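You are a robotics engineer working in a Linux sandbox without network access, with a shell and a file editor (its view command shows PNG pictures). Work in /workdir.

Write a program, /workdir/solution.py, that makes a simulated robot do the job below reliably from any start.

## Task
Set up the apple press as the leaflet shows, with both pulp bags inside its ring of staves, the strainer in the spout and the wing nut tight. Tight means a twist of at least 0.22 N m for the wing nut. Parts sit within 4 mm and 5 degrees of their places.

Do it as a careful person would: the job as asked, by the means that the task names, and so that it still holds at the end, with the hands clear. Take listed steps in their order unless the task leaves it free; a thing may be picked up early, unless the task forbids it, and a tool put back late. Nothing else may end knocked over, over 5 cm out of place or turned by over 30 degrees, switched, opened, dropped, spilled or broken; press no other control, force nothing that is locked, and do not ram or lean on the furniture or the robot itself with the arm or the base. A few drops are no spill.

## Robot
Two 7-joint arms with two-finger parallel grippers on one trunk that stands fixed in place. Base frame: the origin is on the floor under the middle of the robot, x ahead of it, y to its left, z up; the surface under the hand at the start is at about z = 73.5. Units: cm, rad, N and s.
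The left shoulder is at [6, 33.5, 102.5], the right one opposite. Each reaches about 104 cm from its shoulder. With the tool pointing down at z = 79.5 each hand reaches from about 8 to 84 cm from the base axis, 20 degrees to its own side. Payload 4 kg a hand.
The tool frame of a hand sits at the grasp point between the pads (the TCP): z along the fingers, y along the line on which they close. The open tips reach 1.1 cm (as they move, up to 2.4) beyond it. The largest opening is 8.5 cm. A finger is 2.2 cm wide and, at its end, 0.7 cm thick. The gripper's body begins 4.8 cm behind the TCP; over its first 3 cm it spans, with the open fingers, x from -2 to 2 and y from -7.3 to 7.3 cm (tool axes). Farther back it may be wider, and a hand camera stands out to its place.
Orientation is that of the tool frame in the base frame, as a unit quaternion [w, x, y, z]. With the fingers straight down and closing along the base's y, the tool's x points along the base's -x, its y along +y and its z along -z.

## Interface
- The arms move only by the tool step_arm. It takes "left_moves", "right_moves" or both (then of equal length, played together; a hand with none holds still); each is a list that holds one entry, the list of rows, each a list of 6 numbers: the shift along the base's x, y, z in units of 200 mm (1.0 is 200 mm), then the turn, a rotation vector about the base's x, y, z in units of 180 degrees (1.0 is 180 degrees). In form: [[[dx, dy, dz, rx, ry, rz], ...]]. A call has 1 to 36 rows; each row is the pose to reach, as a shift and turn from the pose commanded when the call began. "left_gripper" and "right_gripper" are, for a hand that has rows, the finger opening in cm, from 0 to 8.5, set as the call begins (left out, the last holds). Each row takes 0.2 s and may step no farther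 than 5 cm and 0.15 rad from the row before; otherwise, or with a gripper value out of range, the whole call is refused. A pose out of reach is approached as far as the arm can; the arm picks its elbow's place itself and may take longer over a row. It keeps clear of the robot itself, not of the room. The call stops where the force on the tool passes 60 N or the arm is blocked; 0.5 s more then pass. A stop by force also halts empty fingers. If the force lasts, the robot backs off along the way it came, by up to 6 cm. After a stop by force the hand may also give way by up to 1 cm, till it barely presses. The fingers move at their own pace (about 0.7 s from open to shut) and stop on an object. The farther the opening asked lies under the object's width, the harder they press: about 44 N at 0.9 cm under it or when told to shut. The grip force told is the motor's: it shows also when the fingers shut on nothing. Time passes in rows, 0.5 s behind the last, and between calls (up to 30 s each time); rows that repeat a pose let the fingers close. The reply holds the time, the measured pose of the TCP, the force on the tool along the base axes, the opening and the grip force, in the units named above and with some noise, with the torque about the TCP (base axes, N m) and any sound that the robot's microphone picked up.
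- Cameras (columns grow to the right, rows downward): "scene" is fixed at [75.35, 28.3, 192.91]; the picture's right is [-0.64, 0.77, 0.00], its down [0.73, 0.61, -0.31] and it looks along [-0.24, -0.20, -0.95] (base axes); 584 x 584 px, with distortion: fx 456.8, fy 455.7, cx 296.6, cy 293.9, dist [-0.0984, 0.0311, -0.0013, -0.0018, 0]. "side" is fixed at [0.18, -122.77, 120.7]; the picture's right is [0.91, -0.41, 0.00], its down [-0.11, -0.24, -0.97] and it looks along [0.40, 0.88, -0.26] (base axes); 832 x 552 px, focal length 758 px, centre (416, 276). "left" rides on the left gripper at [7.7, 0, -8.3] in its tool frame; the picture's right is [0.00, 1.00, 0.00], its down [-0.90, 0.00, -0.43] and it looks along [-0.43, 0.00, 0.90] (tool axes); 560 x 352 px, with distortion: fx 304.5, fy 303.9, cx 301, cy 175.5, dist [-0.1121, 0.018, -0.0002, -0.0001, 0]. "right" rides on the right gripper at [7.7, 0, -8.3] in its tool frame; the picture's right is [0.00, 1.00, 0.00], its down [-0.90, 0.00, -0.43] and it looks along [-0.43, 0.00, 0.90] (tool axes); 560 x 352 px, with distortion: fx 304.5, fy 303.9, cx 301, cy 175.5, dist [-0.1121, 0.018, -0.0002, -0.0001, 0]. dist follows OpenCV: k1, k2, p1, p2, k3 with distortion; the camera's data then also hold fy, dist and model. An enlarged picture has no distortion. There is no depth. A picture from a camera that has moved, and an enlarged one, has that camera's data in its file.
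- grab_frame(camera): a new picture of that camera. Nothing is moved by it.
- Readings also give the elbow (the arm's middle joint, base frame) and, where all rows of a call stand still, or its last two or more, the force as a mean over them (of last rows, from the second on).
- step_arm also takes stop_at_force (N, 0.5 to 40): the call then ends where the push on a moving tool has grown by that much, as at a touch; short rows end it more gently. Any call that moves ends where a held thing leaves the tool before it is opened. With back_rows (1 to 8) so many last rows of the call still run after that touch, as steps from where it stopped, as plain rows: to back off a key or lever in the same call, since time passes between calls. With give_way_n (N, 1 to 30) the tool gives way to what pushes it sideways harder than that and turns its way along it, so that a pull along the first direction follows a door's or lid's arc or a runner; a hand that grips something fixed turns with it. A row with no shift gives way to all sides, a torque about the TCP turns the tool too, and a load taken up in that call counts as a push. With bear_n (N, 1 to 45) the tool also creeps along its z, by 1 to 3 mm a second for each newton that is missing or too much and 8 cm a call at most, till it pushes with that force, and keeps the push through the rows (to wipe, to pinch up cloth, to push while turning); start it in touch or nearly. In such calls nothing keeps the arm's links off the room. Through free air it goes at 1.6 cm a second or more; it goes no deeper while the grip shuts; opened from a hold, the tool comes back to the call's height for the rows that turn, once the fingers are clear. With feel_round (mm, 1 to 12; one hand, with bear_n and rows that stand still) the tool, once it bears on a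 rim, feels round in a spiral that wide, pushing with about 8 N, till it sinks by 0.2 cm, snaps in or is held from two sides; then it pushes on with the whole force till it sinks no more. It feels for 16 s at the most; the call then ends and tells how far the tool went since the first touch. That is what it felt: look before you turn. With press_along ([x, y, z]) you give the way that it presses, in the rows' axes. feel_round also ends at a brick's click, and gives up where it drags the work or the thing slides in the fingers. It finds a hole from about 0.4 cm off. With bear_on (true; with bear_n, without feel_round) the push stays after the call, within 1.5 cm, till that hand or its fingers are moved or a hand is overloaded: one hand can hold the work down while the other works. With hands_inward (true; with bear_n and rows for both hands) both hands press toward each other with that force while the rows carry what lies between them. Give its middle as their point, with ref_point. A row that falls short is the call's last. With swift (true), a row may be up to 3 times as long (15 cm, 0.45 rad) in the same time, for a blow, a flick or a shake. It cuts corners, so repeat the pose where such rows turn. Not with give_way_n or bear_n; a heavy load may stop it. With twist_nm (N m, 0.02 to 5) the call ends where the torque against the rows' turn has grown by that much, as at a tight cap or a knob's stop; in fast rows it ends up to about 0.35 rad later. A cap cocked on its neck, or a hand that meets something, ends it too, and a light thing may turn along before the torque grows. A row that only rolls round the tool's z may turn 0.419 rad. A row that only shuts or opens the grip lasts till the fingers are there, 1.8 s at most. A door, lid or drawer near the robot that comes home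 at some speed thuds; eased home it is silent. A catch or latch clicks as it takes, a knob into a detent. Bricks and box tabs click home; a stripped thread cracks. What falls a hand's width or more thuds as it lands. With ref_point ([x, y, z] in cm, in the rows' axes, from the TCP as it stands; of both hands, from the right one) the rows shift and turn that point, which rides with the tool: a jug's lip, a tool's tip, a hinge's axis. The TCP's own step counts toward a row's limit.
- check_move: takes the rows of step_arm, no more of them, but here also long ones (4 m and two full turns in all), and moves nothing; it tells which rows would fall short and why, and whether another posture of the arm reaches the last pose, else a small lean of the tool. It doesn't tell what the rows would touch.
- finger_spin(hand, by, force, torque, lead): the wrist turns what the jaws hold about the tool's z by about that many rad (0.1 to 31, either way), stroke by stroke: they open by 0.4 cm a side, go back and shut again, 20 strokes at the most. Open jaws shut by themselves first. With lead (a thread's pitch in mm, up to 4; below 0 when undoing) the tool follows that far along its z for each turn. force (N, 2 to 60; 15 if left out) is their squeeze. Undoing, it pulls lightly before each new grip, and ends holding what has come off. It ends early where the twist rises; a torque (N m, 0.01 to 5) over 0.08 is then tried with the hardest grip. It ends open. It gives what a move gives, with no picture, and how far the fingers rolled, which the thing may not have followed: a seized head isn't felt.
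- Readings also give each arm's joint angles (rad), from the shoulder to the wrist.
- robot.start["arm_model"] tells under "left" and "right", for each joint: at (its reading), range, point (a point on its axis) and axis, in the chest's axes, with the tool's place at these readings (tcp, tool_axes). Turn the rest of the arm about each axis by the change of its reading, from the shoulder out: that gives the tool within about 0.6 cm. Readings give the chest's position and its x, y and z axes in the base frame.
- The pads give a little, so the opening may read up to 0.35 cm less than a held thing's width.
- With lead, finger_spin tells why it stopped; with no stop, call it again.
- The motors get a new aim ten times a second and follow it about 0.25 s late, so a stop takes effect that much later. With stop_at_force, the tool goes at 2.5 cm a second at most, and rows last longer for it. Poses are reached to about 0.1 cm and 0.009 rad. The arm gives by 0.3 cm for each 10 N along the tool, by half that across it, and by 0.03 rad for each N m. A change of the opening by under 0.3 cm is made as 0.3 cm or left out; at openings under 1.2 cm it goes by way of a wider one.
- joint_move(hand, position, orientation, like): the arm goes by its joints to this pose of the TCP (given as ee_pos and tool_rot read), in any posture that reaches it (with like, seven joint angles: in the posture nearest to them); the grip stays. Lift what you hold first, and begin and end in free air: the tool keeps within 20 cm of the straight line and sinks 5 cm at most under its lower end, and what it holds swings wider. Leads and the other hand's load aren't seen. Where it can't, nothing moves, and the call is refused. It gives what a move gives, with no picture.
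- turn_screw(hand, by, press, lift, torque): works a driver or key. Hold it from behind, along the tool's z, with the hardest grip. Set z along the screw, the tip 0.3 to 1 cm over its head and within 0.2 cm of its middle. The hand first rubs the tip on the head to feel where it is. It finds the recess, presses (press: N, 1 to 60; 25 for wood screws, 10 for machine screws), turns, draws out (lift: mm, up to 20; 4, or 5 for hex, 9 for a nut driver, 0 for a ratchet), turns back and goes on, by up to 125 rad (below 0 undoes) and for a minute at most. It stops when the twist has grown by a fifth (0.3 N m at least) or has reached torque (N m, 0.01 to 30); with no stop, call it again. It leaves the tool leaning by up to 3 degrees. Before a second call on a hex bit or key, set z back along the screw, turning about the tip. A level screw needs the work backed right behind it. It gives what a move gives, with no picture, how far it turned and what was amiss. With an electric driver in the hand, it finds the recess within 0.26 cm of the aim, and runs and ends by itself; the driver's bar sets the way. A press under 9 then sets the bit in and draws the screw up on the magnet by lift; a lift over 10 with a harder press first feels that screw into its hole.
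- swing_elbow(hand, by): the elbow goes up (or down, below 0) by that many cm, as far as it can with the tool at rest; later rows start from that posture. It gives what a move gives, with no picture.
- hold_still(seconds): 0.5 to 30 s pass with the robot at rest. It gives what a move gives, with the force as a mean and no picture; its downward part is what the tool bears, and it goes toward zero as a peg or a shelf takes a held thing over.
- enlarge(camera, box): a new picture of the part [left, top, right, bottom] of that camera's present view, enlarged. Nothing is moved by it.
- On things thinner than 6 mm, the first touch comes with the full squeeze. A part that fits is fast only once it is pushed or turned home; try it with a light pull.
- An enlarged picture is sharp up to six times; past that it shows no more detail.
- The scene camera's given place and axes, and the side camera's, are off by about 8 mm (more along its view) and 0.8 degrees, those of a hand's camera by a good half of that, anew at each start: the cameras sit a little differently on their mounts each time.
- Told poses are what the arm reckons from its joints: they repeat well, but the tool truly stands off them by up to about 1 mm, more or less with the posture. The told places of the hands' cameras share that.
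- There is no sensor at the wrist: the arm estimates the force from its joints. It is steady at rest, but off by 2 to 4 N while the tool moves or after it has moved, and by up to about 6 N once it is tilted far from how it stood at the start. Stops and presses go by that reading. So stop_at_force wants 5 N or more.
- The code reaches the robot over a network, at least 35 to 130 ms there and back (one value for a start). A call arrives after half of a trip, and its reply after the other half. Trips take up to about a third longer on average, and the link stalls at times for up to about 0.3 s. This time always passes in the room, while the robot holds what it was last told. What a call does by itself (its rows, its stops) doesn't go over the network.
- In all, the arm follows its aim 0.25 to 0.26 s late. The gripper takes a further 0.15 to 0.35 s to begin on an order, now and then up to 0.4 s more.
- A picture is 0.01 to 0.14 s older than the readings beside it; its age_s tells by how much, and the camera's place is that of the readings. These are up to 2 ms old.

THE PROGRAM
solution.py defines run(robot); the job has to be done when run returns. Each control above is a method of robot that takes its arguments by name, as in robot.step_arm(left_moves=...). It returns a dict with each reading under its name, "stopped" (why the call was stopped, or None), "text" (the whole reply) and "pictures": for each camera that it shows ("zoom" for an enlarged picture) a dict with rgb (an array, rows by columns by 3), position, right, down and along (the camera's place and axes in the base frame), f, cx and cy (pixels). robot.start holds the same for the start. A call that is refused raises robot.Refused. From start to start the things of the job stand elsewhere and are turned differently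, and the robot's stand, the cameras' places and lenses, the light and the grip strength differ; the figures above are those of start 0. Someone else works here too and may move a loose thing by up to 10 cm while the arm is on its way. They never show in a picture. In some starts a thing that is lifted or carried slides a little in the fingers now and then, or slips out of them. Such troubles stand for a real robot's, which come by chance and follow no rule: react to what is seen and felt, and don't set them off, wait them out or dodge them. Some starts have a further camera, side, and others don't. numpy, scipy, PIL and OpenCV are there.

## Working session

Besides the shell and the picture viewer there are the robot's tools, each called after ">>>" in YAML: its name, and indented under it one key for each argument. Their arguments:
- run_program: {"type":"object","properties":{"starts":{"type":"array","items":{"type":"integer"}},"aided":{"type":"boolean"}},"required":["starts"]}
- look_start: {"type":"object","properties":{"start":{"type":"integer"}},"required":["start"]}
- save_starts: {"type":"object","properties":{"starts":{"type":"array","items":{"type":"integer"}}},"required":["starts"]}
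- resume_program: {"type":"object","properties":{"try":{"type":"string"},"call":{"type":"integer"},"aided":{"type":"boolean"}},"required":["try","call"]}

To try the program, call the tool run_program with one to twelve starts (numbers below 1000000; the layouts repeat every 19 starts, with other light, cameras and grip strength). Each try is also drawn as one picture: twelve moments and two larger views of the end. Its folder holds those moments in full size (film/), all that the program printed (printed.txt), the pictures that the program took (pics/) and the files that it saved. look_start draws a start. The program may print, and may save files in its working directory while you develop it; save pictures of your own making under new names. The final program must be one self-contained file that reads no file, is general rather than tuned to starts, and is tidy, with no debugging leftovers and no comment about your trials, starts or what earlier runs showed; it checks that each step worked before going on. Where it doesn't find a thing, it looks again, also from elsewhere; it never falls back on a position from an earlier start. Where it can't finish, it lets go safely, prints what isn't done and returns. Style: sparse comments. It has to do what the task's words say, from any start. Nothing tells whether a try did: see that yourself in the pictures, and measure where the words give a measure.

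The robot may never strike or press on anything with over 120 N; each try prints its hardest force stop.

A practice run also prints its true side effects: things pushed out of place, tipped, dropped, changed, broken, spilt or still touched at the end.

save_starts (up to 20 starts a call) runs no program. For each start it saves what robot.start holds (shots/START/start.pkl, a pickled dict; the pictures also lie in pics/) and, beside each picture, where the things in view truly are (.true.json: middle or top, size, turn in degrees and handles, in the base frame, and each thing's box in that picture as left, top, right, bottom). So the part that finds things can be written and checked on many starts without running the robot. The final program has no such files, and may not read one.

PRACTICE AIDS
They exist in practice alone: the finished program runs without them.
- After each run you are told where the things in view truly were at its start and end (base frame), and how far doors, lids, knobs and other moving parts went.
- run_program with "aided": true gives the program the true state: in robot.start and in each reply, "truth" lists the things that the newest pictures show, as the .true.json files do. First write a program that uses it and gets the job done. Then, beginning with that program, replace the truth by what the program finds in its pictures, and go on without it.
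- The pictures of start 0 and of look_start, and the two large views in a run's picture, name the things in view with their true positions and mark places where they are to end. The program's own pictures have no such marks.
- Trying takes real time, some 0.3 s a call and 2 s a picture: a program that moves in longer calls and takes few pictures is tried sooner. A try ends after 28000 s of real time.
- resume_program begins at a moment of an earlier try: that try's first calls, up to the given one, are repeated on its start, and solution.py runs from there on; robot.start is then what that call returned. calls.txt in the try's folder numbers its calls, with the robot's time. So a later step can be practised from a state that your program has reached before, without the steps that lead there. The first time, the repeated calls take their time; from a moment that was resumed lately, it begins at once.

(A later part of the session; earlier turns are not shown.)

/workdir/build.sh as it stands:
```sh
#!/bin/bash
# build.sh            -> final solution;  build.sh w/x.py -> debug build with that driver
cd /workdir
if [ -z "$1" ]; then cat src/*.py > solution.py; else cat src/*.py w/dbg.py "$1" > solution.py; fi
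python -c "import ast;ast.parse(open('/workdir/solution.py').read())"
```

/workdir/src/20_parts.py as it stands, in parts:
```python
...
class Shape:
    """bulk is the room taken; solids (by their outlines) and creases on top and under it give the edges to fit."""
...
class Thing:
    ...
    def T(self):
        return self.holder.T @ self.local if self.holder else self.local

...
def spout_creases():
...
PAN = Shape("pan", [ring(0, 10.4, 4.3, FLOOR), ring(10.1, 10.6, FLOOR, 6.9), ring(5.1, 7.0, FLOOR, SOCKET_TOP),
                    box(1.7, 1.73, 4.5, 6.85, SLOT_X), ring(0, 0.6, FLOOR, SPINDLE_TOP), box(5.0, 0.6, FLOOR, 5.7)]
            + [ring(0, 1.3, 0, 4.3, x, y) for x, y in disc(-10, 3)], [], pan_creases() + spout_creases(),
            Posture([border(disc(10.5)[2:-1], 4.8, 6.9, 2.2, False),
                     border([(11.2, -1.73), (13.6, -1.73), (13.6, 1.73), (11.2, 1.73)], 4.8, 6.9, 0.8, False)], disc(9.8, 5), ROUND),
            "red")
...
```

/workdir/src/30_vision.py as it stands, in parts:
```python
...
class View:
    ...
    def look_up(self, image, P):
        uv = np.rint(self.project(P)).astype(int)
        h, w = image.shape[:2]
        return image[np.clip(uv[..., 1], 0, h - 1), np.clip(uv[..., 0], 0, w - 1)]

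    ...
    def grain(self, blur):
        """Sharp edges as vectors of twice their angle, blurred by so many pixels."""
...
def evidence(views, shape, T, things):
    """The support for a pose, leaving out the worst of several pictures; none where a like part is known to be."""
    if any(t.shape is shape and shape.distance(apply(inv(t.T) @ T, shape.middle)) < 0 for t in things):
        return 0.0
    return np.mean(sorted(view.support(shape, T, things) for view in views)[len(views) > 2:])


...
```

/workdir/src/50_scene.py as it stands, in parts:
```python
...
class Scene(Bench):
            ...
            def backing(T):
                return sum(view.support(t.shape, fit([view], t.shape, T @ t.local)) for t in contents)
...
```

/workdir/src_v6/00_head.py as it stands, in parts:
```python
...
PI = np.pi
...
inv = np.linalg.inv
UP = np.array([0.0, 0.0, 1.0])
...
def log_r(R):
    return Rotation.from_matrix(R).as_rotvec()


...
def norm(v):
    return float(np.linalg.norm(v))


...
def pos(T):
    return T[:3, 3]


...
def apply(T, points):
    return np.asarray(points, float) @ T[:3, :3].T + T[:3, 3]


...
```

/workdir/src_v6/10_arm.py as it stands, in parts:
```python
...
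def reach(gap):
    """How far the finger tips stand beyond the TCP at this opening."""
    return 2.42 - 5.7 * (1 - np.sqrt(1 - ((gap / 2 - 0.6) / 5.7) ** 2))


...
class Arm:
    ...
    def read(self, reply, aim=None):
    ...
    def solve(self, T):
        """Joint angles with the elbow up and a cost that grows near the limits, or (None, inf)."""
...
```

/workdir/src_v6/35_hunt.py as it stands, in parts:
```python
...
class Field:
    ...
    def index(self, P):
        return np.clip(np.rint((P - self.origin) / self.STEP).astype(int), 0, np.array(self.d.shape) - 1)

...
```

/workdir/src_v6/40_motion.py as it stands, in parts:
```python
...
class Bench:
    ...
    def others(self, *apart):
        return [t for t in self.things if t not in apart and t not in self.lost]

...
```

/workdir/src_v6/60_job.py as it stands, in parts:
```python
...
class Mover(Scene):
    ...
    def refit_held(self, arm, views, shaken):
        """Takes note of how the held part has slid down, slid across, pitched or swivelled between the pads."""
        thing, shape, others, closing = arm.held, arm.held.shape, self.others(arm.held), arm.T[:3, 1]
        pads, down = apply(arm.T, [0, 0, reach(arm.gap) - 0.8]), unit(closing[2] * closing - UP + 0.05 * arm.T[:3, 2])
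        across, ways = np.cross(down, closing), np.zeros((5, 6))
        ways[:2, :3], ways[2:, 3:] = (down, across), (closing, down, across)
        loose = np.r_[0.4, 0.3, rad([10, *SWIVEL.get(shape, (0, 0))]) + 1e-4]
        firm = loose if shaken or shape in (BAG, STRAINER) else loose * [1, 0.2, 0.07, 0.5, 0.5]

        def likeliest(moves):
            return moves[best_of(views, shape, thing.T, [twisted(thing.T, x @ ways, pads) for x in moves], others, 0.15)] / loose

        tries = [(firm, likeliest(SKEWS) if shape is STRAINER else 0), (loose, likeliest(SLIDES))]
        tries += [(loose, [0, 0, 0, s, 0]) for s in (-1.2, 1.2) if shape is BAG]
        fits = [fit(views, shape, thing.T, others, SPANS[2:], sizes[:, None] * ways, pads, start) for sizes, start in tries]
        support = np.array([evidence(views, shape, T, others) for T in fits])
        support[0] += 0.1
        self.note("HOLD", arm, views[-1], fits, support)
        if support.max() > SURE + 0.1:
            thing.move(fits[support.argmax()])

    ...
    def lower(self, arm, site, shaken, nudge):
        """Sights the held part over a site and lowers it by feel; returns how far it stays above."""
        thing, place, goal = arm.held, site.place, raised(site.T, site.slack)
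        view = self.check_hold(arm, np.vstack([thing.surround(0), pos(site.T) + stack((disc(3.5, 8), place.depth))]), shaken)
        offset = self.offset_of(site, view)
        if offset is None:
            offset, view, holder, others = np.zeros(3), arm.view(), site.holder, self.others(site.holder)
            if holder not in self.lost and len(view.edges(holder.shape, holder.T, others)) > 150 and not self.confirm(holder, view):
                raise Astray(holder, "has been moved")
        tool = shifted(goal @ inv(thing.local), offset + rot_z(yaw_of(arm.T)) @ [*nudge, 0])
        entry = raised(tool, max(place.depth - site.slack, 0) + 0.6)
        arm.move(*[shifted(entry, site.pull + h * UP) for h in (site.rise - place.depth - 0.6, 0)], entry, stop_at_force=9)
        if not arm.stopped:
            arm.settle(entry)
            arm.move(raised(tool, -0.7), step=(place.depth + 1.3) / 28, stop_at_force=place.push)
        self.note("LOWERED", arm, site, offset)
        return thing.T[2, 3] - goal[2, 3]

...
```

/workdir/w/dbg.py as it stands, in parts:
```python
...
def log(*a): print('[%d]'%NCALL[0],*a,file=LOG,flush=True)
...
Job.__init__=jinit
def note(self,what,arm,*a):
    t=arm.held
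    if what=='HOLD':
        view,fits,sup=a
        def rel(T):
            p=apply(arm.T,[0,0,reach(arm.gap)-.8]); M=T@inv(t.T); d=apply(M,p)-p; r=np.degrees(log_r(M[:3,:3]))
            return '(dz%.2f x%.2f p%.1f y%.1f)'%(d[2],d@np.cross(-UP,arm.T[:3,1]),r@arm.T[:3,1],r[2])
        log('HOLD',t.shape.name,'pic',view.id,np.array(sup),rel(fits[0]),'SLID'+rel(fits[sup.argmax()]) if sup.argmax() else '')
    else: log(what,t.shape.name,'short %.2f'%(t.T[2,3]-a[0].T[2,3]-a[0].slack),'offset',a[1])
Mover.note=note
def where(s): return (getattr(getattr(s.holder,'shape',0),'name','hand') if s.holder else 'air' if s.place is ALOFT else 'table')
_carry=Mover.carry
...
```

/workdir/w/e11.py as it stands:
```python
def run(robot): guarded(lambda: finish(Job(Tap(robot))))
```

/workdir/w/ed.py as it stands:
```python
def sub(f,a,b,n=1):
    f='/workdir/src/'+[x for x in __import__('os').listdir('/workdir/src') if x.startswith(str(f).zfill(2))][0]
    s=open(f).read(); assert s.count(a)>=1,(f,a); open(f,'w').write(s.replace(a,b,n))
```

```bash
cd /workdir/w; cat > /tmp/e.py <<'E'
from ed import sub
sub(30,'''        shown = d[self.backing(self.grain(max(1.2, 0.035 * self.f / norm(pos(T) - self.C))), P, d) > 0.12]
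        return np.linalg.eigvals(np.linalg.solve(d.T @ d + 0.5 * np.eye(2), shown.T @ shown)).real.min()
''','''        shown = self.backing(self.grain(max(1.2, 0.035 * self.f / norm(pos(T) - self.C))), P, d) > 0.12
        if shape.colour in ("warm", "dark"):
            shown &= self.look_up(self.colour("ruddy"), P) < 0.5  # an edge with red on both sides is the pan's own
        return np.linalg.eigvals(np.linalg.solve(d.T @ d + 0.5 * np.eye(2), d[shown].T @ d[shown])).real.min()
''')
sub(20,'''SPOUT = Shape("spout", PAN.bulk[3:4], [], spout_creases())''','''SPOUT = Shape("spout", PAN.bulk[3:4], [], spout_creases(), colour="red")''')
sub(20,'''SPINDLE_TOP, 0.08)], period=0)''','''SPINDLE_TOP, 0.08)], colour="steel", period=0)''')
sub(20,'''3.8, 0.08)],
                 period=PI)''','''3.8, 0.08)],
                 colour="steel", period=PI)''')
E
PYTHONPATH=.:$PYTHONPATH python /tmp/e.py; awk -F'[][]' '$2>=474 && $2<=530' ../runs/035_start100/log.txt | grep -v "free\|search" | cut -c1-210 | head -60
```

```text
[474]   step r 25 {'stop_at_force': 8} t1097 [45.69 13.38 93.91] g 3.08 F [0.1 1.4 6. ] M [-0.16  0.29 -0.07] q [ 0.7  0.8 -0.4  1.   0.3  1.4 -2.5]  
[474] LOWERED washer short -0.29 offset [-0.01 -0.    0.  ]
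[475]   step r 2 {'right_gripper': 4.0} t1098 [45.7  13.38 93.9 ] g 4.0 F [ 0.9  1.7 -0.3] M [-0.16  0.13 -0.07] q [ 0.7  0.8 -0.4  1.   0.3  1.4 -2.5]  
[476]   step r 6  t1100 [45.67 13.35 98.53] g 4.0 F [2.2 0.1 0.1] M [0.2  0.37 0.  ] q [ 0.7  0.8 -0.4  0.9  0.3  1.5 -2.5]  
[477] fit washer pics [107] (45.68 13.36 91.50 y94.3 t0.0) moved [-0.01 -0.01  0.  ] [0. 0. 0.] sup 0.99
[477] fit spindle pics [107] (45.69 13.44 73.50 y94.3 t0.0) moved [-0.01  0.07  0.  ] [ 0.  0. -0.] sup 0.98
[477] MARK c477
[477] PLAN wing nut right cost 2.4 w 8.0 g 1 table (25.45 11.28 75.46 y-164.2 t20.0) pull [0. 0.] -> pan (45.88 12.85 95.18 y109.3 t70.0) slack 0
[478]   step r 2 {'right_gripper': 8.5} t1103 [45.68 13.34 98.49] g 8.48 F [2.2 0.1 0. ] M [0.19 0.36 0.  ] q [ 0.7  0.8 -0.4  0.9  0.3  1.5 -2.5]  
[479]   join r   t1115 [25.47 11.26 92.9 ] g 8.48 F [ 1.3  1.5 -1.1] M [-0.01  0.25  0.02] q [ 0.9  0.5 -0.6  1.8  0.8  1.   1.5]  
[480]   step r 11  t1118 [25.4  11.26 80.42] g 8.48 F [1.9 0.6 0.3] M [ 0.1   0.41 -0.02] q [ 1.   0.7 -0.4  1.9  1.   0.7  1.2]  
[481] fit wing nut pics [108] (27.77 11.97 74.90 y-74.4 t90.0) moved [0.11 0.06 0.  ] [ 0.    0.   -0.14] sup 0.95
[482]   step r 4 {'stop_at_force': 9} t1121 [25.48 11.34 75.49] g 8.48 F [0.7 1.5 1.1] M [-0.13  0.28  0.06] q [ 1.1  0.8 -0.4  1.9  1.2  0.6  1. ]  
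[483]   step r 2 {'right_gripper': 6.5} t1122 [25.44 11.36 75.58] g 6.48 F [0.  1.4 3.3] M [-0.18  0.24 -0.04] q [ 1.1  0.8 -0.4  1.9  1.2  0.6  1. ]  
[484]   step r 2 {'right_gripper': 8.5} t1123 [25.59 11.3  75.45] g 8.48 F [1.2 1.9 0. ] M [-0.19  0.32 -0.07] q [ 1.1  0.8 -0.4  1.9  1.2  0.6  1. ]  
[485]   step r 4  t1125 [25.54 11.37 80.5 ] g 8.48 F [ 0.7  1.  -1. ] M [ 0.    0.19 -0.08] q [ 1.   0.7 -0.4  1.9  1.   0.7  1.2]  
[485] PRINT Trouble: the wing nut was missed
[485] MARK l485
[485] LOCATE wing nut (27.77 11.97 74.90 y-74.4 t90.0)
[486]   step r 3  t1126 [25.53 11.35 82.92] g 8.48 F [ 1.6 -1.1 -1.4] M [0.3  0.21 0.08] q [ 1.   0.7 -0.5  1.9  1.   0.7  1.2]  
[487]   join r   t1129 [ 27.86   8.59 103.72] g 8.48 F [ 1.3  0.2 -1.2] M [0.26 0.23 0.02] q [ 0.1  0.5 -1.2  1.6  0.1  1.   0.9]  
[489]   join r   t1132 [ 37.93   7.35 100.88] g 8.48 F [ 1.2 -0.3 -0.5] M [ 0.24  0.17 -0.04] q [ 0.2  0.6 -0.5  1.4 -0.3  1.2  0.7]  
[491]   join r   t1136 [ 24.32  -0.92 100.88] g 8.48 F [2.  0.4 0.2] M [0.22 0.38 0.08] q [-0.5  0.5 -1.5  2.1 -0.   0.8  2. ]  
[493]   join r   t1141 [ 19.67  18.25 102.3 ] g 8.48 F [ 1.4  0.3 -1.5] M [ 0.19  0.29 -0.15] q [ 1.1  0.6 -0.5  1.1  0.3  1.5  0.9]  
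[495]   join r   t1162 [26.71 -0.69 96.06] g 8.48 F [ 2.2  1.5 -0.7] M [0.14 0.36 0.01] q [-0.2  0.5 -1.3  2.   0.2  0.8  1.1]  
[497]   join r   t1164 [33.97 -2.42 93.8 ] g 8.48 F [ 1.7  0.6 -1.3] M [ 0.21  0.26 -0.03] q [-0.   0.5 -0.6  1.9 -0.4  0.9  1. ]  
[499]   join r   t1169 [23.49 -5.33 94.92] g 8.48 F [ 1.2  1.2 -0.2] M [ 0.07  0.22 -0.08] q [-0.3  0.5 -1.4  2.1  0.3  0.9  2.3]  
[501]   join r   t1173 [21.72  9.54 94.77] g 8.48 F [ 1.2 -1.1 -0.4] M [ 0.38  0.22 -0.26] q [ 1.   0.7 -0.5  1.2  0.2  1.6  1.6]  
[502] LOCATED wing nut (26.60 2.75 74.91 y107.3 t90.0) [25.03  2.26 74.91] table
[502] MARK c502
[502] PLAN wing nut right cost 5.3 w 2.13 g 62 table (25.56 2.50 76.61 y107.3 t2.2) pull [0. 0.] -> air (56.65 -1.66 89.57 y-12.0 t90.0) slack 0
[503]   step r 2 {'right_gripper': 3.4} t1185 [21.74  9.52 94.78] g 3.44 F [ 1.1 -1.1 -0.5] M [ 0.37  0.2  -0.25] q [ 1.   0.7 -0.5  1.2  0.2  1.6  1.6]  
[504]   join r   t1189 [25.55  2.48 84.09] g 3.44 F [0.1 1.5 0.2] M [ 0.03  0.15 -0.07] q [ 0.7  0.6 -0.5  1.9  0.4  0.8  0.4]  
[505]   step r 3  t1190 [25.57  2.52 81.63] g 3.44 F [ 0.5 -0.3  0.4] M [ 0.24  0.2  -0.09] q [ 0.7  0.6 -0.5  1.9  0.5  0.7  0.3]  
[506] fit wing nut pics [117] (26.64 2.72 74.91 y-71.8 t90.0) moved [ 0.04 -0.03  0.  ] [-0.    0.    0.91] sup 0.97
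[507]   step r 4 {'stop_at_force': 9} t1193 [25.59  2.47 76.61] g 3.44 F [ 1.2  0.7 -1. ] M [ 0.17  0.19 -0.1 ] q [ 0.8  0.7 -0.4  2.   0.6  0.6  0.3]  
[508]   step r 2 {'right_gripper': 0.63} t1195 [25.59  2.48 76.61] g 2.2 F [ 1.3  0.8 -0.9] M [ 0.16  0.19 -0.1 ] q [ 0.8  0.7 -0.4  2.   0.6  0.6  0.3]  
[509]   step r 6  t1197 [25.64  2.47 81.64] g 2.2 F [ 1.4 -0.1 -2.4] M [ 0.2   0.23 -0.08] q [ 0.7  0.6 -0.5  1.9  0.5  0.7  0.4]  
[510]   step r 11  t1200 [25.6   2.39 94.11] g 2.2 F [ 1.5  1.  -2. ] M [-0.06  0.34  0.01] q [ 0.6  0.4 -0.6  1.8  0.3  1.1  0.5]  
[511]   join r   t1204 [23.8   4.89 93.87] g 2.2 F [ 0.2  1.  -2.5] M [ 0.41  0.14 -0.21] q [ 0.2  0.8 -0.5  1.8 -0.7  1.2  1. ]  
[512]   join r   t1207 [56.71 -1.66 94.6 ] g 2.2 F [ 0.   2.1 -2.6] M [ 0.28  0.15 -0.31] q [-0.2  1.1 -0.3  1.8 -1.7  1.2  1.3]  
[513]   step r 5  t1209 [56.69 -1.72 89.58] g 2.2 F [-0.2  2.4 -3. ] M [ 0.28  0.21 -0.17] q [-0.2  1.2 -0.3  1.8 -1.7  1.3  1.4]  
[514]   step r 3  t1210 [56.7  -1.68 92.57] g 2.2 F [-0.2  2.5 -2.1] M [ 0.4   0.19 -0.3 ] q [-0.2  1.1 -0.3  1.8 -1.7  1.2  1.4]  
[516]   step r 3  t1211 [56.66 -1.63 89.52] g 2.2 F [-0.3  3.7 -2.4] M [ 0.4   0.21 -0.25] q [-0.2  1.2 -0.3  1.8 -1.7  1.3  1.4]  
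[517] fit wing nut pics [118, 119] (57.05 -0.07 88.45 y179.3 t0.4) moved [ 0.08 -0.12 -0.  ] [-0.29  0.06 -0.96] sup 0.89
[517] fit wing nut pics [118, 119] (57.05 -0.07 88.45 y179.3 t0.4) moved [ 0.08 -0.11 -0.  ] [-0.27  0.06 -0.93] sup 0.89
[517] HOLD wing nut pic 119 [1.02 0.92] (dz0.00 x0.00 p1.0 y-1.0) 
[517] PLAN wing nut left cost 0.3 w 8.0 g 5 air (57.00 0.00 91.19 y90.0 t0.0) pull [0. 0.] -> pan (45.70 13.37 95.57 y4.3 t0.0) slack 0
[518]   step l 2 {'left_gripper': 8.5} t1213 [ 30.05  54.   110.03] g 8.51 F [-1.1 -0.3 -1.1] M [-0.06 -0.14 -0.02] q [-1.9  0.4 -1.7  1.6  0.4  1.5  0.3]  
[519]   join l   t1218 [ 53.94  36.45 106.32] g 8.51 F [-1.9 -0.2 -1.1] M [-0.08 -0.31  0.12] q [-0.7  0.6 -1.   1.2  0.3  1.5 -1. ]  
[520]   join l   t1222 [57.05 -0.04 98.61] g 8.51 F [-0.9  0.4 -1.2] M [-0.1  -0.08  0.02] q [ 0.4  0.8 -0.4  0.9  0.3  1.5 -2.3]  
[521]   step l 3  t1223 [57.06 -0.01 96.17] g 8.51 F [-1.6 -0.3 -0.9] M [ 0.02 -0.26  0.07] q [ 0.4  0.8 -0.4  0.9  0.3  1.4 -2.3]  
[522] fit wing nut pics [120] (57.03 0.01 88.45 y179.3 t0.4) moved [-0.03  0.08  0.  ] [-0. -0.  0.] sup 0.96
[523]   step l 4 {'stop_at_force': 9} t1226 [57.03  0.06 91.12] g 8.51 F [-1.5 -0.1  0.1] M [ 0.04 -0.34  0.03] q [ 0.4  0.8 -0.4  1.   0.3  1.3 -2.3]  
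[524]   step l 2 {'left_gripper': 6.5} t1228 [57.02  0.06 91.14] g 7.99 F [-2.   0.2  0.5] M [ 0.   -0.3   0.07] q [ 0.4  0.8 -0.4  1.   0.3  1.3 -2.3]  
[525]   step r 2 {'right_gripper': 2.9} t1229 [56.68 -1.65 89.55] g 2.88 F [-0.2  2.6 -0.5] M [ 0.39  0.08 -0.27] q [-0.2  1.2 -0.3  1.8 -1.7  1.3  1.4]  
[526]   step r 6  t1230 [ 54.15 -13.46  89.58] g 2.88 F [-0.6  2.8 -1.7] M [ 0.42  0.1  -0.38] q [-0.4  1.1 -0.2  1.8 -1.4  1.4  1.4]  
[527]   step l 6  t1232 [56.99  0.05 96.16] g 7.99 F [-2.3  0.4 -3. ] M [-0.08 -0.37 -0.03] q [ 0.4  0.8 -0.4  1.   0.3  1.4 -2.3]  
[528]   step r 3  t1234 [ 54.21 -13.44  92.09] g 2.88 F [-0.9  2.1 -1.7] M [ 0.29  0.08 -0.36] q [-0.4  1.1 -0.2  1.9 -1.4  1.4  1.4]  
[529]   join r   t1237 [ 38.67 -29.71 108.16] g 2.88 F [ 0.2  2.1 -0.6] M [ 0.27  0.17 -0.1 ] q [-1.2  0.7 -1.   1.7 -0.5  1.5  0.8]  
```

```bash
cd /workdir/w; cat > /tmp/e.py <<'E'
from ed import sub
sub(60,'''        self.note("HOLD", arm, views[-1], fits, support)
''','')
sub(60,'''        self.note("LOWERED", arm, site, offset)
''','')
s=open('dbg.py').read()
a=s.index("def note(self"); b=s.index("def where(s)")
s=s[:a]+'''_refit=Mover.refit_held
def refit_held(self,arm,views,shaken):
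    t=arm.held; T0=t.T; _refit(self,arm,views,shaken)
    p=apply(arm.T,[0,0,reach(arm.gap)-.8]); M=t.T@inv(T0); d=apply(M,p)-p; r=np.degrees(log_r(M[:3,:3]))
    log('HOLD',t.shape.name,'pic',views[-1].id,'%.2f'%evidence(views,t.shape,t.T,self.others(t)),'(dz%.2f x%.2f p%.1f y%.1f)'%(d[2],d@np.cross(-UP,arm.T[:3,1]),r@arm.T[:3,1],r[2]))
Mover.refit_held=refit_held
_offset=Mover.offset_of; OFF=[None]
def offset_of(self,site,view): OFF[0]=_offset(self,site,view); return OFF[0]
Mover.offset_of=offset_of
_lower=Mover.lower
def lower(self,arm,site,*a):
    r=_lower(self,arm,site,*a); log('LOWERED',arm.held.shape.name,'short %.2f'%r,'offset',OFF[0]); return r
Mover.lower=lower
'''+s[b:]
open('dbg.py','w').write(s)
E
PYTHONPATH=.:$PYTHONPATH python /tmp/e.py; for s in 100 101 102 103 104 105 106 107 109; do echo -n "$s: "; grep -c PLAN ../runs/035_start$s/log.txt | tr '\n' ' '; grep LOWERED ../runs/035_start$s/log.txt | awk '{for(i=1;i<=NF;i++) if($i=="short" && ($(i+1)>0.45)) printf "%s %s; ",$3,$(i+1)}'; echo; done; cd ..; ./build.sh w/e11.py
```

```text
100: 23 
101: 20 
102: 20 
103: 22 
104: 20 
105: 20 
106: 21 pulp 0.49; 
107: 20 
109: 20 
```

>>> run_program:
  starts: [108,110,111,112,113,114,115,116,117,118]
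  aided: false

```text
start 108: the program ran to its end; ended at 1389 s after 620 calls; force stops 0; side effects: none; picture: runs/036_start108/film.png
truly, at the start (base frame, cm): apple press pan middle [64.4, 13.7, 83.4], turned -92.0 degrees; beech stave middle [59.3, 34.9, 79.6], turned 11.0 degrees; beech stave middle [64.6, 35.9, 79.6], turned 11.0 degrees; beech stave middle [69.9, 37.0, 79.6], turned 11.0 degrees; beech stave middle [60.3, 29.8, 79.6], turned 11.0 degrees; beech stave middle [65.6, 30.8, 79.6], turned 11.0 degrees; beech stave middle [70.9, 31.9, 79.6], turned 11.0 degrees; beech stave middle [60.7, -3.1, 79.6], turned -18.0 degrees; beech stave middle [65.8, -4.8, 79.6], turned -18.0 degrees; beech stave middle [71.0, -6.5, 79.6], turned -18.0 degrees; beech stave middle [59.1, -8.1, 79.6], turned -18.0 degrees; beech stave middle [64.2, -9.8, 79.6], turned -18.0 degrees; beech stave middle [69.4, -11.4, 79.6], turned -18.0 degrees; apple pulp bag middle [44.6, 45.7, 76.5], turned -31.0 degrees; apple pulp bag middle [45.7, 58.8, 76.5], turned -105.0 degrees; spout strainer middle [43.2, 30.6, 75.8], turned -116.0 degrees
truly, at the end (base frame, cm): apple press pan middle [64.4, 13.7, 83.4], turned -92.0 degrees; beech stave middle [67.4, 19.4, 84.0], turned -17.0 degrees; beech stave middle [70.0, 17.7, 84.0], turned -47.0 degrees; beech stave middle [71.4, 15.0, 84.0], turned -77.0 degrees; beech stave middle [63.8, 7.9, 84.0], turned -17.0 degrees; beech stave middle [66.9, 7.8, 84.0], turned 13.0 degrees; beech stave middle [69.6, 9.2, 84.0], turned 43.0 degrees; beech stave middle [61.5, 18.1, 84.0], turned 43.0 degrees; beech stave middle [64.3, 19.5, 84.0], turned 13.0 degrees; beech stave middle [71.3, 11.9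, 84.0], turned 73.0 degrees; beech stave middle [59.9, 15.5, 84.0], turned 73.0 degrees; beech stave middle [59.7, 12.3, 84.0], turned -77.0 degrees; beech stave middle [61.2, 9.6, 84.0], turned -47.0 degrees; apple pulp bag middle [65.9, 16.5, 81.5], turned 85.0 degrees; apple pulp bag middle [65.5, 10.6, 81.5], turned -92.0 degrees; spout strainer middle [53.6, 14.1, 80.4], turned 88.0 degrees
[409] Trouble: the plate slipped out of the fingers
[610] done

start 110: the program ran to its end; ended at 305 s after 122 calls; force stops 0; side effects: none; picture: runs/036_start110/film.png
truly, at the start (base frame, cm): apple press pan middle [63.2, 16.7, 83.4], turned -96.0 degrees; beech stave middle [54.5, 38.5, 79.6], turned -1.0 degrees; beech stave middle [59.9, 38.4, 79.6], turned -1.0 degrees; beech stave middle [65.3, 38.4, 79.6], turned -1.0 degrees; beech stave middle [54.4, 33.3, 79.6], turned -1.0 degrees; beech stave middle [59.8, 33.2, 79.6], turned -1.0 degrees; beech stave middle [65.2, 33.2, 79.6], turned -1.0 degrees; beech stave middle [50.0, -6.4, 79.6], turned 31.0 degrees; beech stave middle [54.6, -3.7, 79.6], turned 31.0 degrees; beech stave middle [59.3, -0.9, 79.6], turned 31.0 degrees; beech stave middle [52.6, -10.9, 79.6], turned 31.0 degrees; beech stave middle [57.3, -8.1, 79.6], turned 31.0 degrees; beech stave middle [61.9, -5.4, 79.6], turned 31.0 degrees; apple pulp bag middle [46.4, 51.9, 76.5], turned -156.0 degrees; apple pulp bag middle [54.9, 62.2, 76.5], turned -180.0 degrees; spout strainer middle [43.5, 38.8, 75.8], turned -79.0 degrees
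truly, at the end (base frame, cm): apple press pan middle [63.2, 16.7, 83.4], turned -96.0 degrees; beech stave middle [54.5, 38.5, 79.6], turned -1.0 degrees; beech stave middle [59.9, 38.4, 79.6], turned -1.0 degrees; beech stave middle [65.3, 38.4, 79.6], turned -1.0 degrees; beech stave middle [54.4, 33.3, 79.6], turned -1.0 degrees; beech stave middle [59.8, 33.2, 79.6], turned -1.0 degrees; beech stave middle [65.2, 33.2, 79.6], turned -1.0 degrees; beech stave middle [50.0, -6.4, 79.6], turned 31.0 degrees; beech stave middle [54.6, -3.7, 79.6], turned 31.0 degrees; beech stave middle [59.3, -0.9, 79.6], turned 31.0 degrees; beech stave middle [52.6, -10.9, 79.6], turned 31.0 degrees; beech stave middle [57.3, -8.1, 79.6], turned 31.0 degrees; beech stave middle [61.9, -5.4, 79.6], turned 31.0 degrees; apple pulp bag middle [46.4, 51.9, 76.5], turned -156.0 degrees; apple pulp bag middle [54.9, 62.2, 76.5], turned -180.0 degrees; spout strainer middle [52.5, 17.8, 80.4], turned -96.0 degrees
[84] Trouble: the strainer does not sit right
[120] Stopped: there is no way to bring the strainer to its place
[121] ['1 x strainer not in place', '2 x pulp bag not in place', '12 x stave not in place', '1 x hoop not in place',

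start 111: the program ran to its end; ended at 1425 s after 616 calls; force stops 0; side effects: none; picture: runs/036_start111/film.png
truly, at the start (base frame, cm): apple press pan middle [65.0, 12.9, 83.4], turned -85.0 degrees; beech stave middle [60.4, 37.7, 79.6], turned -8.0 degrees; beech stave middle [65.7, 36.9, 79.6], turned -8.0 degrees; beech stave middle [71.0, 36.1, 79.6], turned -8.0 degrees; beech stave middle [59.6, 32.6, 79.6], turned -8.0 degrees; beech stave middle [64.9, 31.8, 79.6], turned -8.0 degrees; beech stave middle [70.3, 31.0, 79.6], turned -8.0 degrees; beech stave middle [59.4, -4.1, 79.6], turned -4.0 degrees; beech stave middle [64.7, -4.4, 79.6], turned -4.0 degrees; beech stave middle [70.1, -4.8, 79.6], turned -4.0 degrees; beech stave middle [59.0, -9.2, 79.6], turned -4.0 degrees; beech stave middle [64.4, -9.6, 79.6], turned -4.0 degrees; beech stave middle [69.8, -10.0, 79.6], turned -4.0 degrees; apple pulp bag middle [57.1, 56.9, 76.5], turned 71.0 degrees; apple pulp bag middle [42.0, 49.3, 76.5], turned 131.0 degrees; spout strainer middle [51.4, 36.6, 75.8], turned -90.0 degrees
truly, at the end (base frame, cm): apple press pan middle [65.0, 12.9, 83.4], turned -85.0 degrees; beech stave middle [65.1, 7.1, 84.0], turned -10.0 degrees; beech stave middle [68.2, 7.3, 84.0], turned 20.0 degrees; beech stave middle [72.1, 11.9, 84.0], turned -100.0 degrees; beech stave middle [67.2, 18.9, 84.0], turned -10.0 degrees; beech stave middle [70.0, 17.5, 84.0], turned -40.0 degrees; beech stave middle [71.8, 15.0, 84.0], turned -70.0 degrees; beech stave middle [61.6, 16.9, 84.0], turned 50.0 degrees; beech stave middle [64.2, 18.6, 84.0], turned 20.0 degrees; beech stave middle [70.7, 9.1, 84.0], turned 50.0 degrees;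 beech stave middle [60.3, 14.1, 84.0], turned -100.0 degrees; beech stave middle [60.5, 11.0, 84.0], turned -70.0 degrees; beech stave middle [62.3, 8.4, 84.0], turned -40.0 degrees; apple pulp bag middle [65.9, 16.0, 81.5], turned 94.0 degrees; apple pulp bag middle [66.5, 10.1, 81.5], turned -83.0 degrees; spout strainer middle [54.2, 12.0, 80.4], turned 95.0 degrees
[379] Trouble: the hoop has been moved
[608] done

start 112: the program ran to its end; ended at 1463 s after 646 calls; force stops 0; side effects: none; picture: runs/036_start112/film.png
truly, at the start (base frame, cm): apple press pan middle [60.6, 16.2, 83.4], turned 89.0 degrees; beech stave middle [54.4, 40.6, 79.6], turned -7.0 degrees; beech stave middle [59.8, 39.9, 79.6], turned -7.0 degrees; beech stave middle [65.2, 39.2, 79.6], turned -7.0 degrees; beech stave middle [53.8, 35.4, 79.6], turned -7.0 degrees; beech stave middle [59.2, 34.8, 79.6], turned -7.0 degrees; beech stave middle [64.5, 34.1, 79.6], turned -7.0 degrees; beech stave middle [52.1, -6.0, 79.6], turned 15.0 degrees; beech stave middle [57.3, -4.6, 79.6], turned 15.0 degrees; beech stave middle [62.5, -3.2, 79.6], turned 15.0 degrees; beech stave middle [53.5, -11.0, 79.6], turned 15.0 degrees; beech stave middle [58.7, -9.6, 79.6], turned 15.0 degrees; beech stave middle [63.9, -8.2, 79.6], turned 15.0 degrees; apple pulp bag middle [49.7, 49.3, 76.5], turned 107.0 degrees; apple pulp bag middle [45.9, 63.4, 76.5], turned 63.0 degrees; spout strainer middle [42.5, 32.1, 75.8], turned -93.0 degrees
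truly, at the end (base frame, cm): apple press pan middle [60.6, 16.2, 83.4], turned 89.0 degrees; beech stave middle [57.8, 10.6, 84.0], turned -16.0 degrees; beech stave middle [60.8, 10.5, 84.0], turned -166.0 degrees; beech stave middle [65.2, 14.6, 84.0], turned 73.0 degrees; beech stave middle [61.2, 22.0, 84.0], turned -16.0 degrees; beech stave middle [63.8, 20.4, 84.0], turned -46.0 degrees; beech stave middle [65.3, 17.7, 84.0], turned -77.0 degrees; beech stave middle [55.3, 20.6, 84.0], turned -136.0 degrees; beech stave middle [58.1, 22.1, 84.0], turned 14.0 degrees; beech stave middle [63.5, 12.0, 84.0], turned 43.0 degrees; beech stave middle [53.7, 17.9, 84.0], turned -106.0 degrees; beech stave middle [53.6, 14.8, 84.0], turned -76.0 degrees; beech stave middle [55.1, 12.1, 84.0], turned -46.0 degrees; apple pulp bag middle [59.7, 19.1, 81.5], turned 86.0 degrees; apple pulp bag middle [59.3, 13.4, 81.5], turned -89.0 degrees; spout strainer middle [71.4, 16.0, 80.4], turned -91.0 degrees
[383] Trouble: the hoop has been moved
[642] done

start 113: the program ran to its end; ended at 1416 s after 635 calls; force stops 0; side effects: none; picture: runs/036_start113/film.png
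truly, at the start (base frame, cm): apple press pan middle [64.3, 1.6, 83.4], turned -89.0 degrees; beech stave middle [58.9, 24.6, 79.6], turned -6.0 degrees; beech stave middle [64.3, 24.0, 79.6], turned -6.0 degrees; beech stave middle [69.7, 23.5, 79.6], turned -6.0 degrees; beech stave middle [58.4, 19.4, 79.6], turned -6.0 degrees; beech stave middle [63.7, 18.9, 79.6], turned -6.0 degrees; beech stave middle [69.1, 18.3, 79.6], turned -6.0 degrees; beech stave middle [61.6, -14.8, 79.6], turned 5.0 degrees; beech stave middle [67.0, -14.4, 79.6], turned 5.0 degrees; beech stave middle [72.4, -13.9, 79.6], turned 5.0 degrees; beech stave middle [62.0, -20.0, 79.6], turned 5.0 degrees; beech stave middle [67.4, -19.5, 79.6], turned 5.0 degrees; beech stave middle [72.8, -19.1, 79.6], turned 5.0 degrees; apple pulp bag middle [51.0, 36.7, 76.5], turned -177.0 degrees; apple pulp bag middle [53.3, 49.5, 76.5], turned -110.0 degrees; spout strainer middle [51.7, 21.9, 75.8], turned -89.0 degrees
truly, at the end (base frame, cm): apple press pan middle [64.3, 1.6, 83.4], turned -89.0 degrees; beech stave middle [63.8, 7.3, 84.0], turned 16.0 degrees; beech stave middle [64.0, -4.2, 84.0], turned -14.0 degrees; beech stave middle [69.6, 5.9, 84.0], turned -44.0 degrees; beech stave middle [61.3, -2.7, 84.0], turned -44.0 degrees; beech stave middle [66.9, 7.4, 84.0], turned -14.0 degrees; beech stave middle [71.2, 3.3, 84.0], turned -74.0 degrees; beech stave middle [61.2, 5.7, 84.0], turned 46.0 degrees; beech stave middle [67.2, -4.2, 84.0], turned 16.0 degrees; beech stave middle [71.3, 0.2, 84.0], turned 76.0 degrees; beech stave middle [59.7, 3.0, 84.0], turned -104.0 degrees; beech stave middle [59.7, 0.0, 84.0], turned 106.0 degrees; beech stave middle [69.8,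 -2.6, 84.0], turned 46.0 degrees; apple pulp bag middle [65.5, -1.3, 81.5], turned -88.0 degrees; apple pulp bag middle [65.6, 4.4, 81.5], turned 89.0 degrees; spout strainer middle [53.5, 1.4, 80.4], turned 91.0 degrees
[628] done

start 114: the program ran to its end; ended at 1379 s after 475 calls; force stops 0; side effects: bp pulp1 on the floor; picture: runs/036_start114/film.png
truly, at the start (base frame, cm): apple press pan middle [54.5, 2.1, 83.4], turned -90.0 degrees; beech stave middle [46.2, 31.7, 79.6], turned 6.0 degrees; beech stave middle [51.5, 32.3, 79.6], turned 6.0 degrees; beech stave middle [56.9, 32.9, 79.6], turned 6.0 degrees; beech stave middle [46.8, 26.5, 79.6], turned 6.0 degrees; beech stave middle [52.1, 27.1, 79.6], turned 6.0 degrees; beech stave middle [57.5, 27.7, 79.6], turned 6.0 degrees; beech stave middle [34.9, -14.0, 79.6], turned 1.0 degrees; beech stave middle [40.3, -13.9, 79.6], turned 1.0 degrees; beech stave middle [45.7, -13.8, 79.6], turned 1.0 degrees; beech stave middle [35.0, -19.2, 79.6], turned 1.0 degrees; beech stave middle [40.4, -19.1, 79.6], turned 1.0 degrees; beech stave middle [45.8, -19.0, 79.6], turned 1.0 degrees; apple pulp bag middle [34.2, 8.1, 76.5], turned 154.0 degrees; apple pulp bag middle [33.6, 53.8, 76.5], turned 16.0 degrees; spout strainer middle [34.6, 27.8, 75.8], turned -95.0 degrees
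truly, at the end (base frame, cm): apple press pan middle [54.5, 2.1, 83.4], turned -90.0 degrees; beech stave middle [46.2, 31.7, 79.6], turned 6.0 degrees; beech stave middle [51.5, 32.3, 79.6], turned 6.0 degrees; beech stave middle [56.9, 32.9, 79.6], turned 6.0 degrees; beech stave middle [46.8, 26.5, 79.6], turned 6.0 degrees; beech stave middle [52.1, 27.1, 79.6], turned 6.0 degrees; beech stave middle [57.5, 27.7, 79.6], turned 6.0 degrees; beech stave middle [34.9, -14.0, 79.6], turned 1.0 degrees; beech stave middle [40.3, -13.9, 79.6], turned 1.0 degrees; beech stave middle [45.7, -13.8, 79.6], turned 1.0 degrees; beech stave middle [35.0, -19.2, 79.6], turned 1.0 degrees; beech stave middle [40.4, -19.1, 79.6], turned 1.0 degrees; beech stave middle [45.8, -19.0, 79.6], turned 1.0 degrees; apple pulp bag middle [75.7, 11.9, 2.0], turned 107.0 degrees; apple pulp bag middle [55.7, -0.8, 81.5], turned -89.0 degrees; spout strainer middle [43.8, 2.1, 80.4], turned 90.0 degrees
[91] Trouble: the pulp bag slipped out of the fingers
[141] Trouble: the pulp bag slipped out of the fingers
[464] Stopped: there is no way to bring the pulp bag to its place
[466] ['1 x pulp bag not in place', '12 x stave not in place', '1 x hoop not in place', '1 x plate not in place', '1

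start 115: the program ran to its end; ended at 211 s after 94 calls; force stops 0; side effects: none; picture: runs/036_start115/film.png
truly, at the start (base frame, cm): apple press pan middle [55.6, 8.3, 83.4], turned -89.0 degrees; beech stave middle [49.2, 37.0, 79.6], turned -10.0 degrees; beech stave middle [54.5, 36.1, 79.6], turned -10.0 degrees; beech stave middle [59.8, 35.2, 79.6], turned -10.0 degrees; beech stave middle [48.3, 31.9, 79.6], turned -10.0 degrees; beech stave middle [53.6, 31.0, 79.6], turned -10.0 degrees; beech stave middle [59.0, 30.1, 79.6], turned -10.0 degrees; beech stave middle [46.8, -8.7, 79.6], turned -5.0 degrees; beech stave middle [52.2, -9.2, 79.6], turned -5.0 degrees; beech stave middle [57.5, -9.6, 79.6], turned -5.0 degrees; beech stave middle [46.3, -13.9, 79.6], turned -5.0 degrees; beech stave middle [51.7, -14.4, 79.6], turned -5.0 degrees; beech stave middle [57.1, -14.8, 79.6], turned -5.0 degrees; apple pulp bag middle [74.4, 44.7, 76.5], turned 99.0 degrees; apple pulp bag middle [77.5, 31.7, 76.5], turned 54.0 degrees; spout strainer middle [37.0, 34.1, 75.8], turned -78.0 degrees
truly, at the end (base frame, cm): apple press pan middle [55.6, 8.3, 83.4], turned -89.0 degrees; beech stave middle [49.2, 37.0, 79.6], turned -10.0 degrees; beech stave middle [54.5, 36.1, 79.6], turned -10.0 degrees; beech stave middle [59.8, 35.2, 79.6], turned -10.0 degrees; beech stave middle [48.3, 31.9, 79.6], turned -10.0 degrees; beech stave middle [53.6, 31.0, 79.6], turned -10.0 degrees; beech stave middle [59.0, 30.1, 79.6], turned -10.0 degrees; beech stave middle [46.8, -8.7, 79.6], turned -5.0 degrees; beech stave middle [52.2, -9.2, 79.6], turned -5.0 degrees; beech stave middle [57.5, -9.6, 79.6], turned -5.0 degrees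; beech stave middle [46.3, -13.9, 79.6], turned -5.0 degrees; beech stave middle [51.7, -14.4, 79.6], turned -5.0 degrees; beech stave middle [57.1, -14.8, 79.6], turned -5.0 degrees; apple pulp bag middle [74.4, 44.7, 76.5], turned 99.0 degrees; apple pulp bag middle [77.5, 31.7, 76.5], turned 54.0 degrees; spout strainer middle [37.0, 34.1, 75.8], turned -78.0 degrees
[92] Stopped: the pan is not to be found
[93] ['1 x strainer not in place', '2 x pulp bag not in place', '12 x stave not in place', '1 x hoop not in place',

start 116: the program ran to its end; ended at 1358 s after 586 calls; force stops 0; side effects: none; picture: runs/036_start116/film.png
truly, at the start (base frame, cm): apple press pan middle [53.0, 4.7, 83.4], turned -97.0 degrees; beech stave middle [49.4, 26.2, 79.6], turned -1.0 degrees; beech stave middle [54.8, 26.0, 79.6], turned -1.0 degrees; beech stave middle [60.2, 25.9, 79.6], turned -1.0 degrees; beech stave middle [49.3, 21.0, 79.6], turned -1.0 degrees; beech stave middle [54.7, 20.8, 79.6], turned -1.0 degrees; beech stave middle [60.1, 20.7, 79.6], turned -1.0 degrees; beech stave middle [38.8, -12.5, 79.6], turned 2.0 degrees; beech stave middle [44.2, -12.3, 79.6], turned 2.0 degrees; beech stave middle [49.6, -12.2, 79.6], turned 2.0 degrees; beech stave middle [39.0, -17.7, 79.6], turned 2.0 degrees; beech stave middle [44.4, -17.5, 79.6], turned 2.0 degrees; beech stave middle [49.8, -17.4, 79.6], turned 2.0 degrees; apple pulp bag middle [30.9, 35.7, 76.5], turned -60.0 degrees; apple pulp bag middle [44.6, 45.8, 76.5], turned 163.0 degrees; spout strainer middle [41.1, 28.3, 75.8], turned -93.0 degrees
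truly, at the end (base frame, cm): apple press pan middle [53.1, 4.7, 83.4], turned -97.0 degrees; beech stave middle [56.5, 10.2, 84.0], turned -22.0 degrees; beech stave middle [55.1, -1.3, 84.0], turned -172.0 degrees; beech stave middle [58.0, -0.1, 84.0], turned 39.0 degrees; beech stave middle [52.0, -0.9, 84.0], turned -22.0 degrees; beech stave middle [60.2, 5.5, 84.0], turned -81.0 degrees; beech stave middle [59.8, 2.4, 84.0], turned -112.0 degrees; beech stave middle [50.5, 9.3, 84.0], turned -142.0 degrees; beech stave middle [53.4, 10.5, 84.0], turned 8.0 degrees; beech stave middle [59.0, 8.3, 84.0], turned 128.0 degrees; beech stave middle [48.7, 6.8, 84.0], turned -112.0 degrees; beech stave middle [48.3, 3.8, 84.0], turned -82.0 degrees; beech stave middle [49.5, 0.9, 84.0], turned -52.0 degrees; apple pulp bag middle [54.6, 7.5, 81.5], turned 81.0 degrees; apple pulp bag middle [54.0, 1.7, 81.5], turned -95.0 degrees; spout strainer middle [42.3, 6.0, 80.4], turned 83.0 degrees
[585] done

start 117: the program ran to its end; ended at 1627 s after 696 calls; force stops 0; side effects: none; picture: runs/036_start117/film.png
truly, at the start (base frame, cm): apple press pan middle [55.5, 10.6, 83.4], turned -94.0 degrees; beech stave middle [53.9, 32.7, 79.6], turned 12.0 degrees; beech stave middle [59.2, 33.9, 79.6], turned 12.0 degrees; beech stave middle [64.5, 35.0, 79.6], turned 12.0 degrees; beech stave middle [55.1, 27.6, 79.6], turned 12.0 degrees; beech stave middle [60.3, 28.8, 79.6], turned 12.0 degrees; beech stave middle [65.6, 29.9, 79.6], turned 12.0 degrees; beech stave middle [54.3, -6.6, 79.6], turned 7.0 degrees; beech stave middle [59.6, -6.0, 79.6], turned 7.0 degrees; beech stave middle [65.0, -5.3, 79.6], turned 7.0 degrees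; beech stave middle [54.9, -11.8, 79.6], turned 7.0 degrees; beech stave middle [60.2, -11.1, 79.6], turned 7.0 degrees; beech stave middle [65.6, -10.5, 79.6], turned 7.0 degrees; apple pulp bag middle [65.9, 44.7, 76.5], turned 102.0 degrees; apple pulp bag middle [54.3, 46.6, 76.5], turned -47.0 degrees; spout strainer middle [43.1, 36.0, 75.8], turned -128.0 degrees
truly, at the end (base frame, cm): apple press pan middle [55.5, 10.6, 83.4], turned -94.0 degrees; beech stave middle [54.7, 4.8, 84.0], turned -19.0 degrees; beech stave middle [57.8, 4.6, 84.0], turned 11.0 degrees; beech stave middle [60.6, 5.9, 84.0], turned -139.0 degrees; beech stave middle [61.2, 14.4, 84.0], turned -49.0 degrees; beech stave middle [62.6, 11.6, 84.0], turned -79.0 degrees; beech stave middle [62.3, 8.5, 84.0], turned -109.0 degrees; beech stave middle [52.8, 15.0, 84.0], turned 41.0 degrees; beech stave middle [55.5, 16.3, 84.0], turned -169.0 degrees; beech stave middle [58.6, 16.2, 84.0], turned -19.0 degrees; beech stave middle [51.0, 12.4, 84.0], turned -109.0 degrees; beech stave middle [50.8, 9.3, 84.0], turned -79.0 degrees; beech stave middle [52.2, 6.6, 84.0], turned 131.0 degrees; apple pulp bag middle [57.0, 13.4, 81.5], turned 83.0 degrees; apple pulp bag middle [56.7, 7.6, 81.5], turned -92.0 degrees; spout strainer middle [44.7, 11.3, 80.4], turned 86.0 degrees
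[171] Trouble: the stave slipped out of the fingers
[471] Trouble: the plate slipped out of the fingers
[515] Trouble: the block slipped out of the fingers
[694] done

start 118: the program ran to its end; ended at 1444 s after 650 calls; force stops 0; side effects: none; picture: runs/036_start118/film.png
truly, at the start (base frame, cm): apple press pan middle [50.0, 12.5, 83.4], turned -91.0 degrees; beech stave middle [52.6, 37.2, 79.6], turned 21.0 degrees; beech stave middle [57.7, 39.1, 79.6], turned 21.0 degrees; beech stave middle [62.7, 41.0, 79.6], turned 21.0 degrees; beech stave middle [54.5, 32.3, 79.6], turned 21.0 degrees; beech stave middle [59.5, 34.2, 79.6], turned 21.0 degrees; beech stave middle [64.6, 36.1, 79.6], turned 21.0 degrees; beech stave middle [51.1, -2.8, 79.6], turned -1.0 degrees; beech stave middle [56.5, -2.8, 79.6], turned -1.0 degrees; beech stave middle [61.9, -2.9, 79.6], turned -1.0 degrees; beech stave middle [51.0, -8.0, 79.6], turned -1.0 degrees; beech stave middle [56.4, -8.0, 79.6], turned -1.0 degrees; beech stave middle [61.8, -8.1, 79.6], turned -1.0 degrees; apple pulp bag middle [35.8, 51.4, 76.5], turned 0.0 degrees; apple pulp bag middle [41.0, 63.9, 76.5], turned 38.0 degrees; spout strainer middle [42.7, 34.4, 75.8], turned -100.0 degrees
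truly, at the end (base frame, cm): apple press pan middle [50.0, 12.5, 83.4], turned -91.0 degrees; beech stave middle [49.6, 6.6, 84.0], turned -16.0 degrees; beech stave middle [52.7, 6.6, 84.0], turned 14.0 degrees; beech stave middle [55.4, 8.2, 84.0], turned -136.0 degrees; beech stave middle [55.5, 16.6, 84.0], turned -46.0 degrees; beech stave middle [57.0, 13.9, 84.0], turned -76.0 degrees; beech stave middle [56.9, 10.9, 84.0], turned -106.0 degrees; beech stave middle [47.0, 16.7, 84.0], turned 44.0 degrees; beech stave middle [49.7, 18.2, 84.0], turned 14.0 degrees; beech stave middle [52.8, 18.2, 84.0], turned -16.0 degrees; beech stave middle [45.4, 14.0, 84.0], turned 74.0 degrees; beech stave middle [45.4, 10.9, 84.0], turned -76.0 degrees; beech stave middle [46.9, 8.3, 84.0], turned -46.0 degrees; apple pulp bag middle [51.3, 15.4, 81.5], turned 87.0 degrees; apple pulp bag middle [51.3, 9.6, 81.5], turned -89.0 degrees; spout strainer middle [39.2, 12.6, 80.4], turned 89.0 degrees
[460] Trouble: the wing nut slipped out of the fingers
[489] Trouble: the wing nut was missed
[649] done
```

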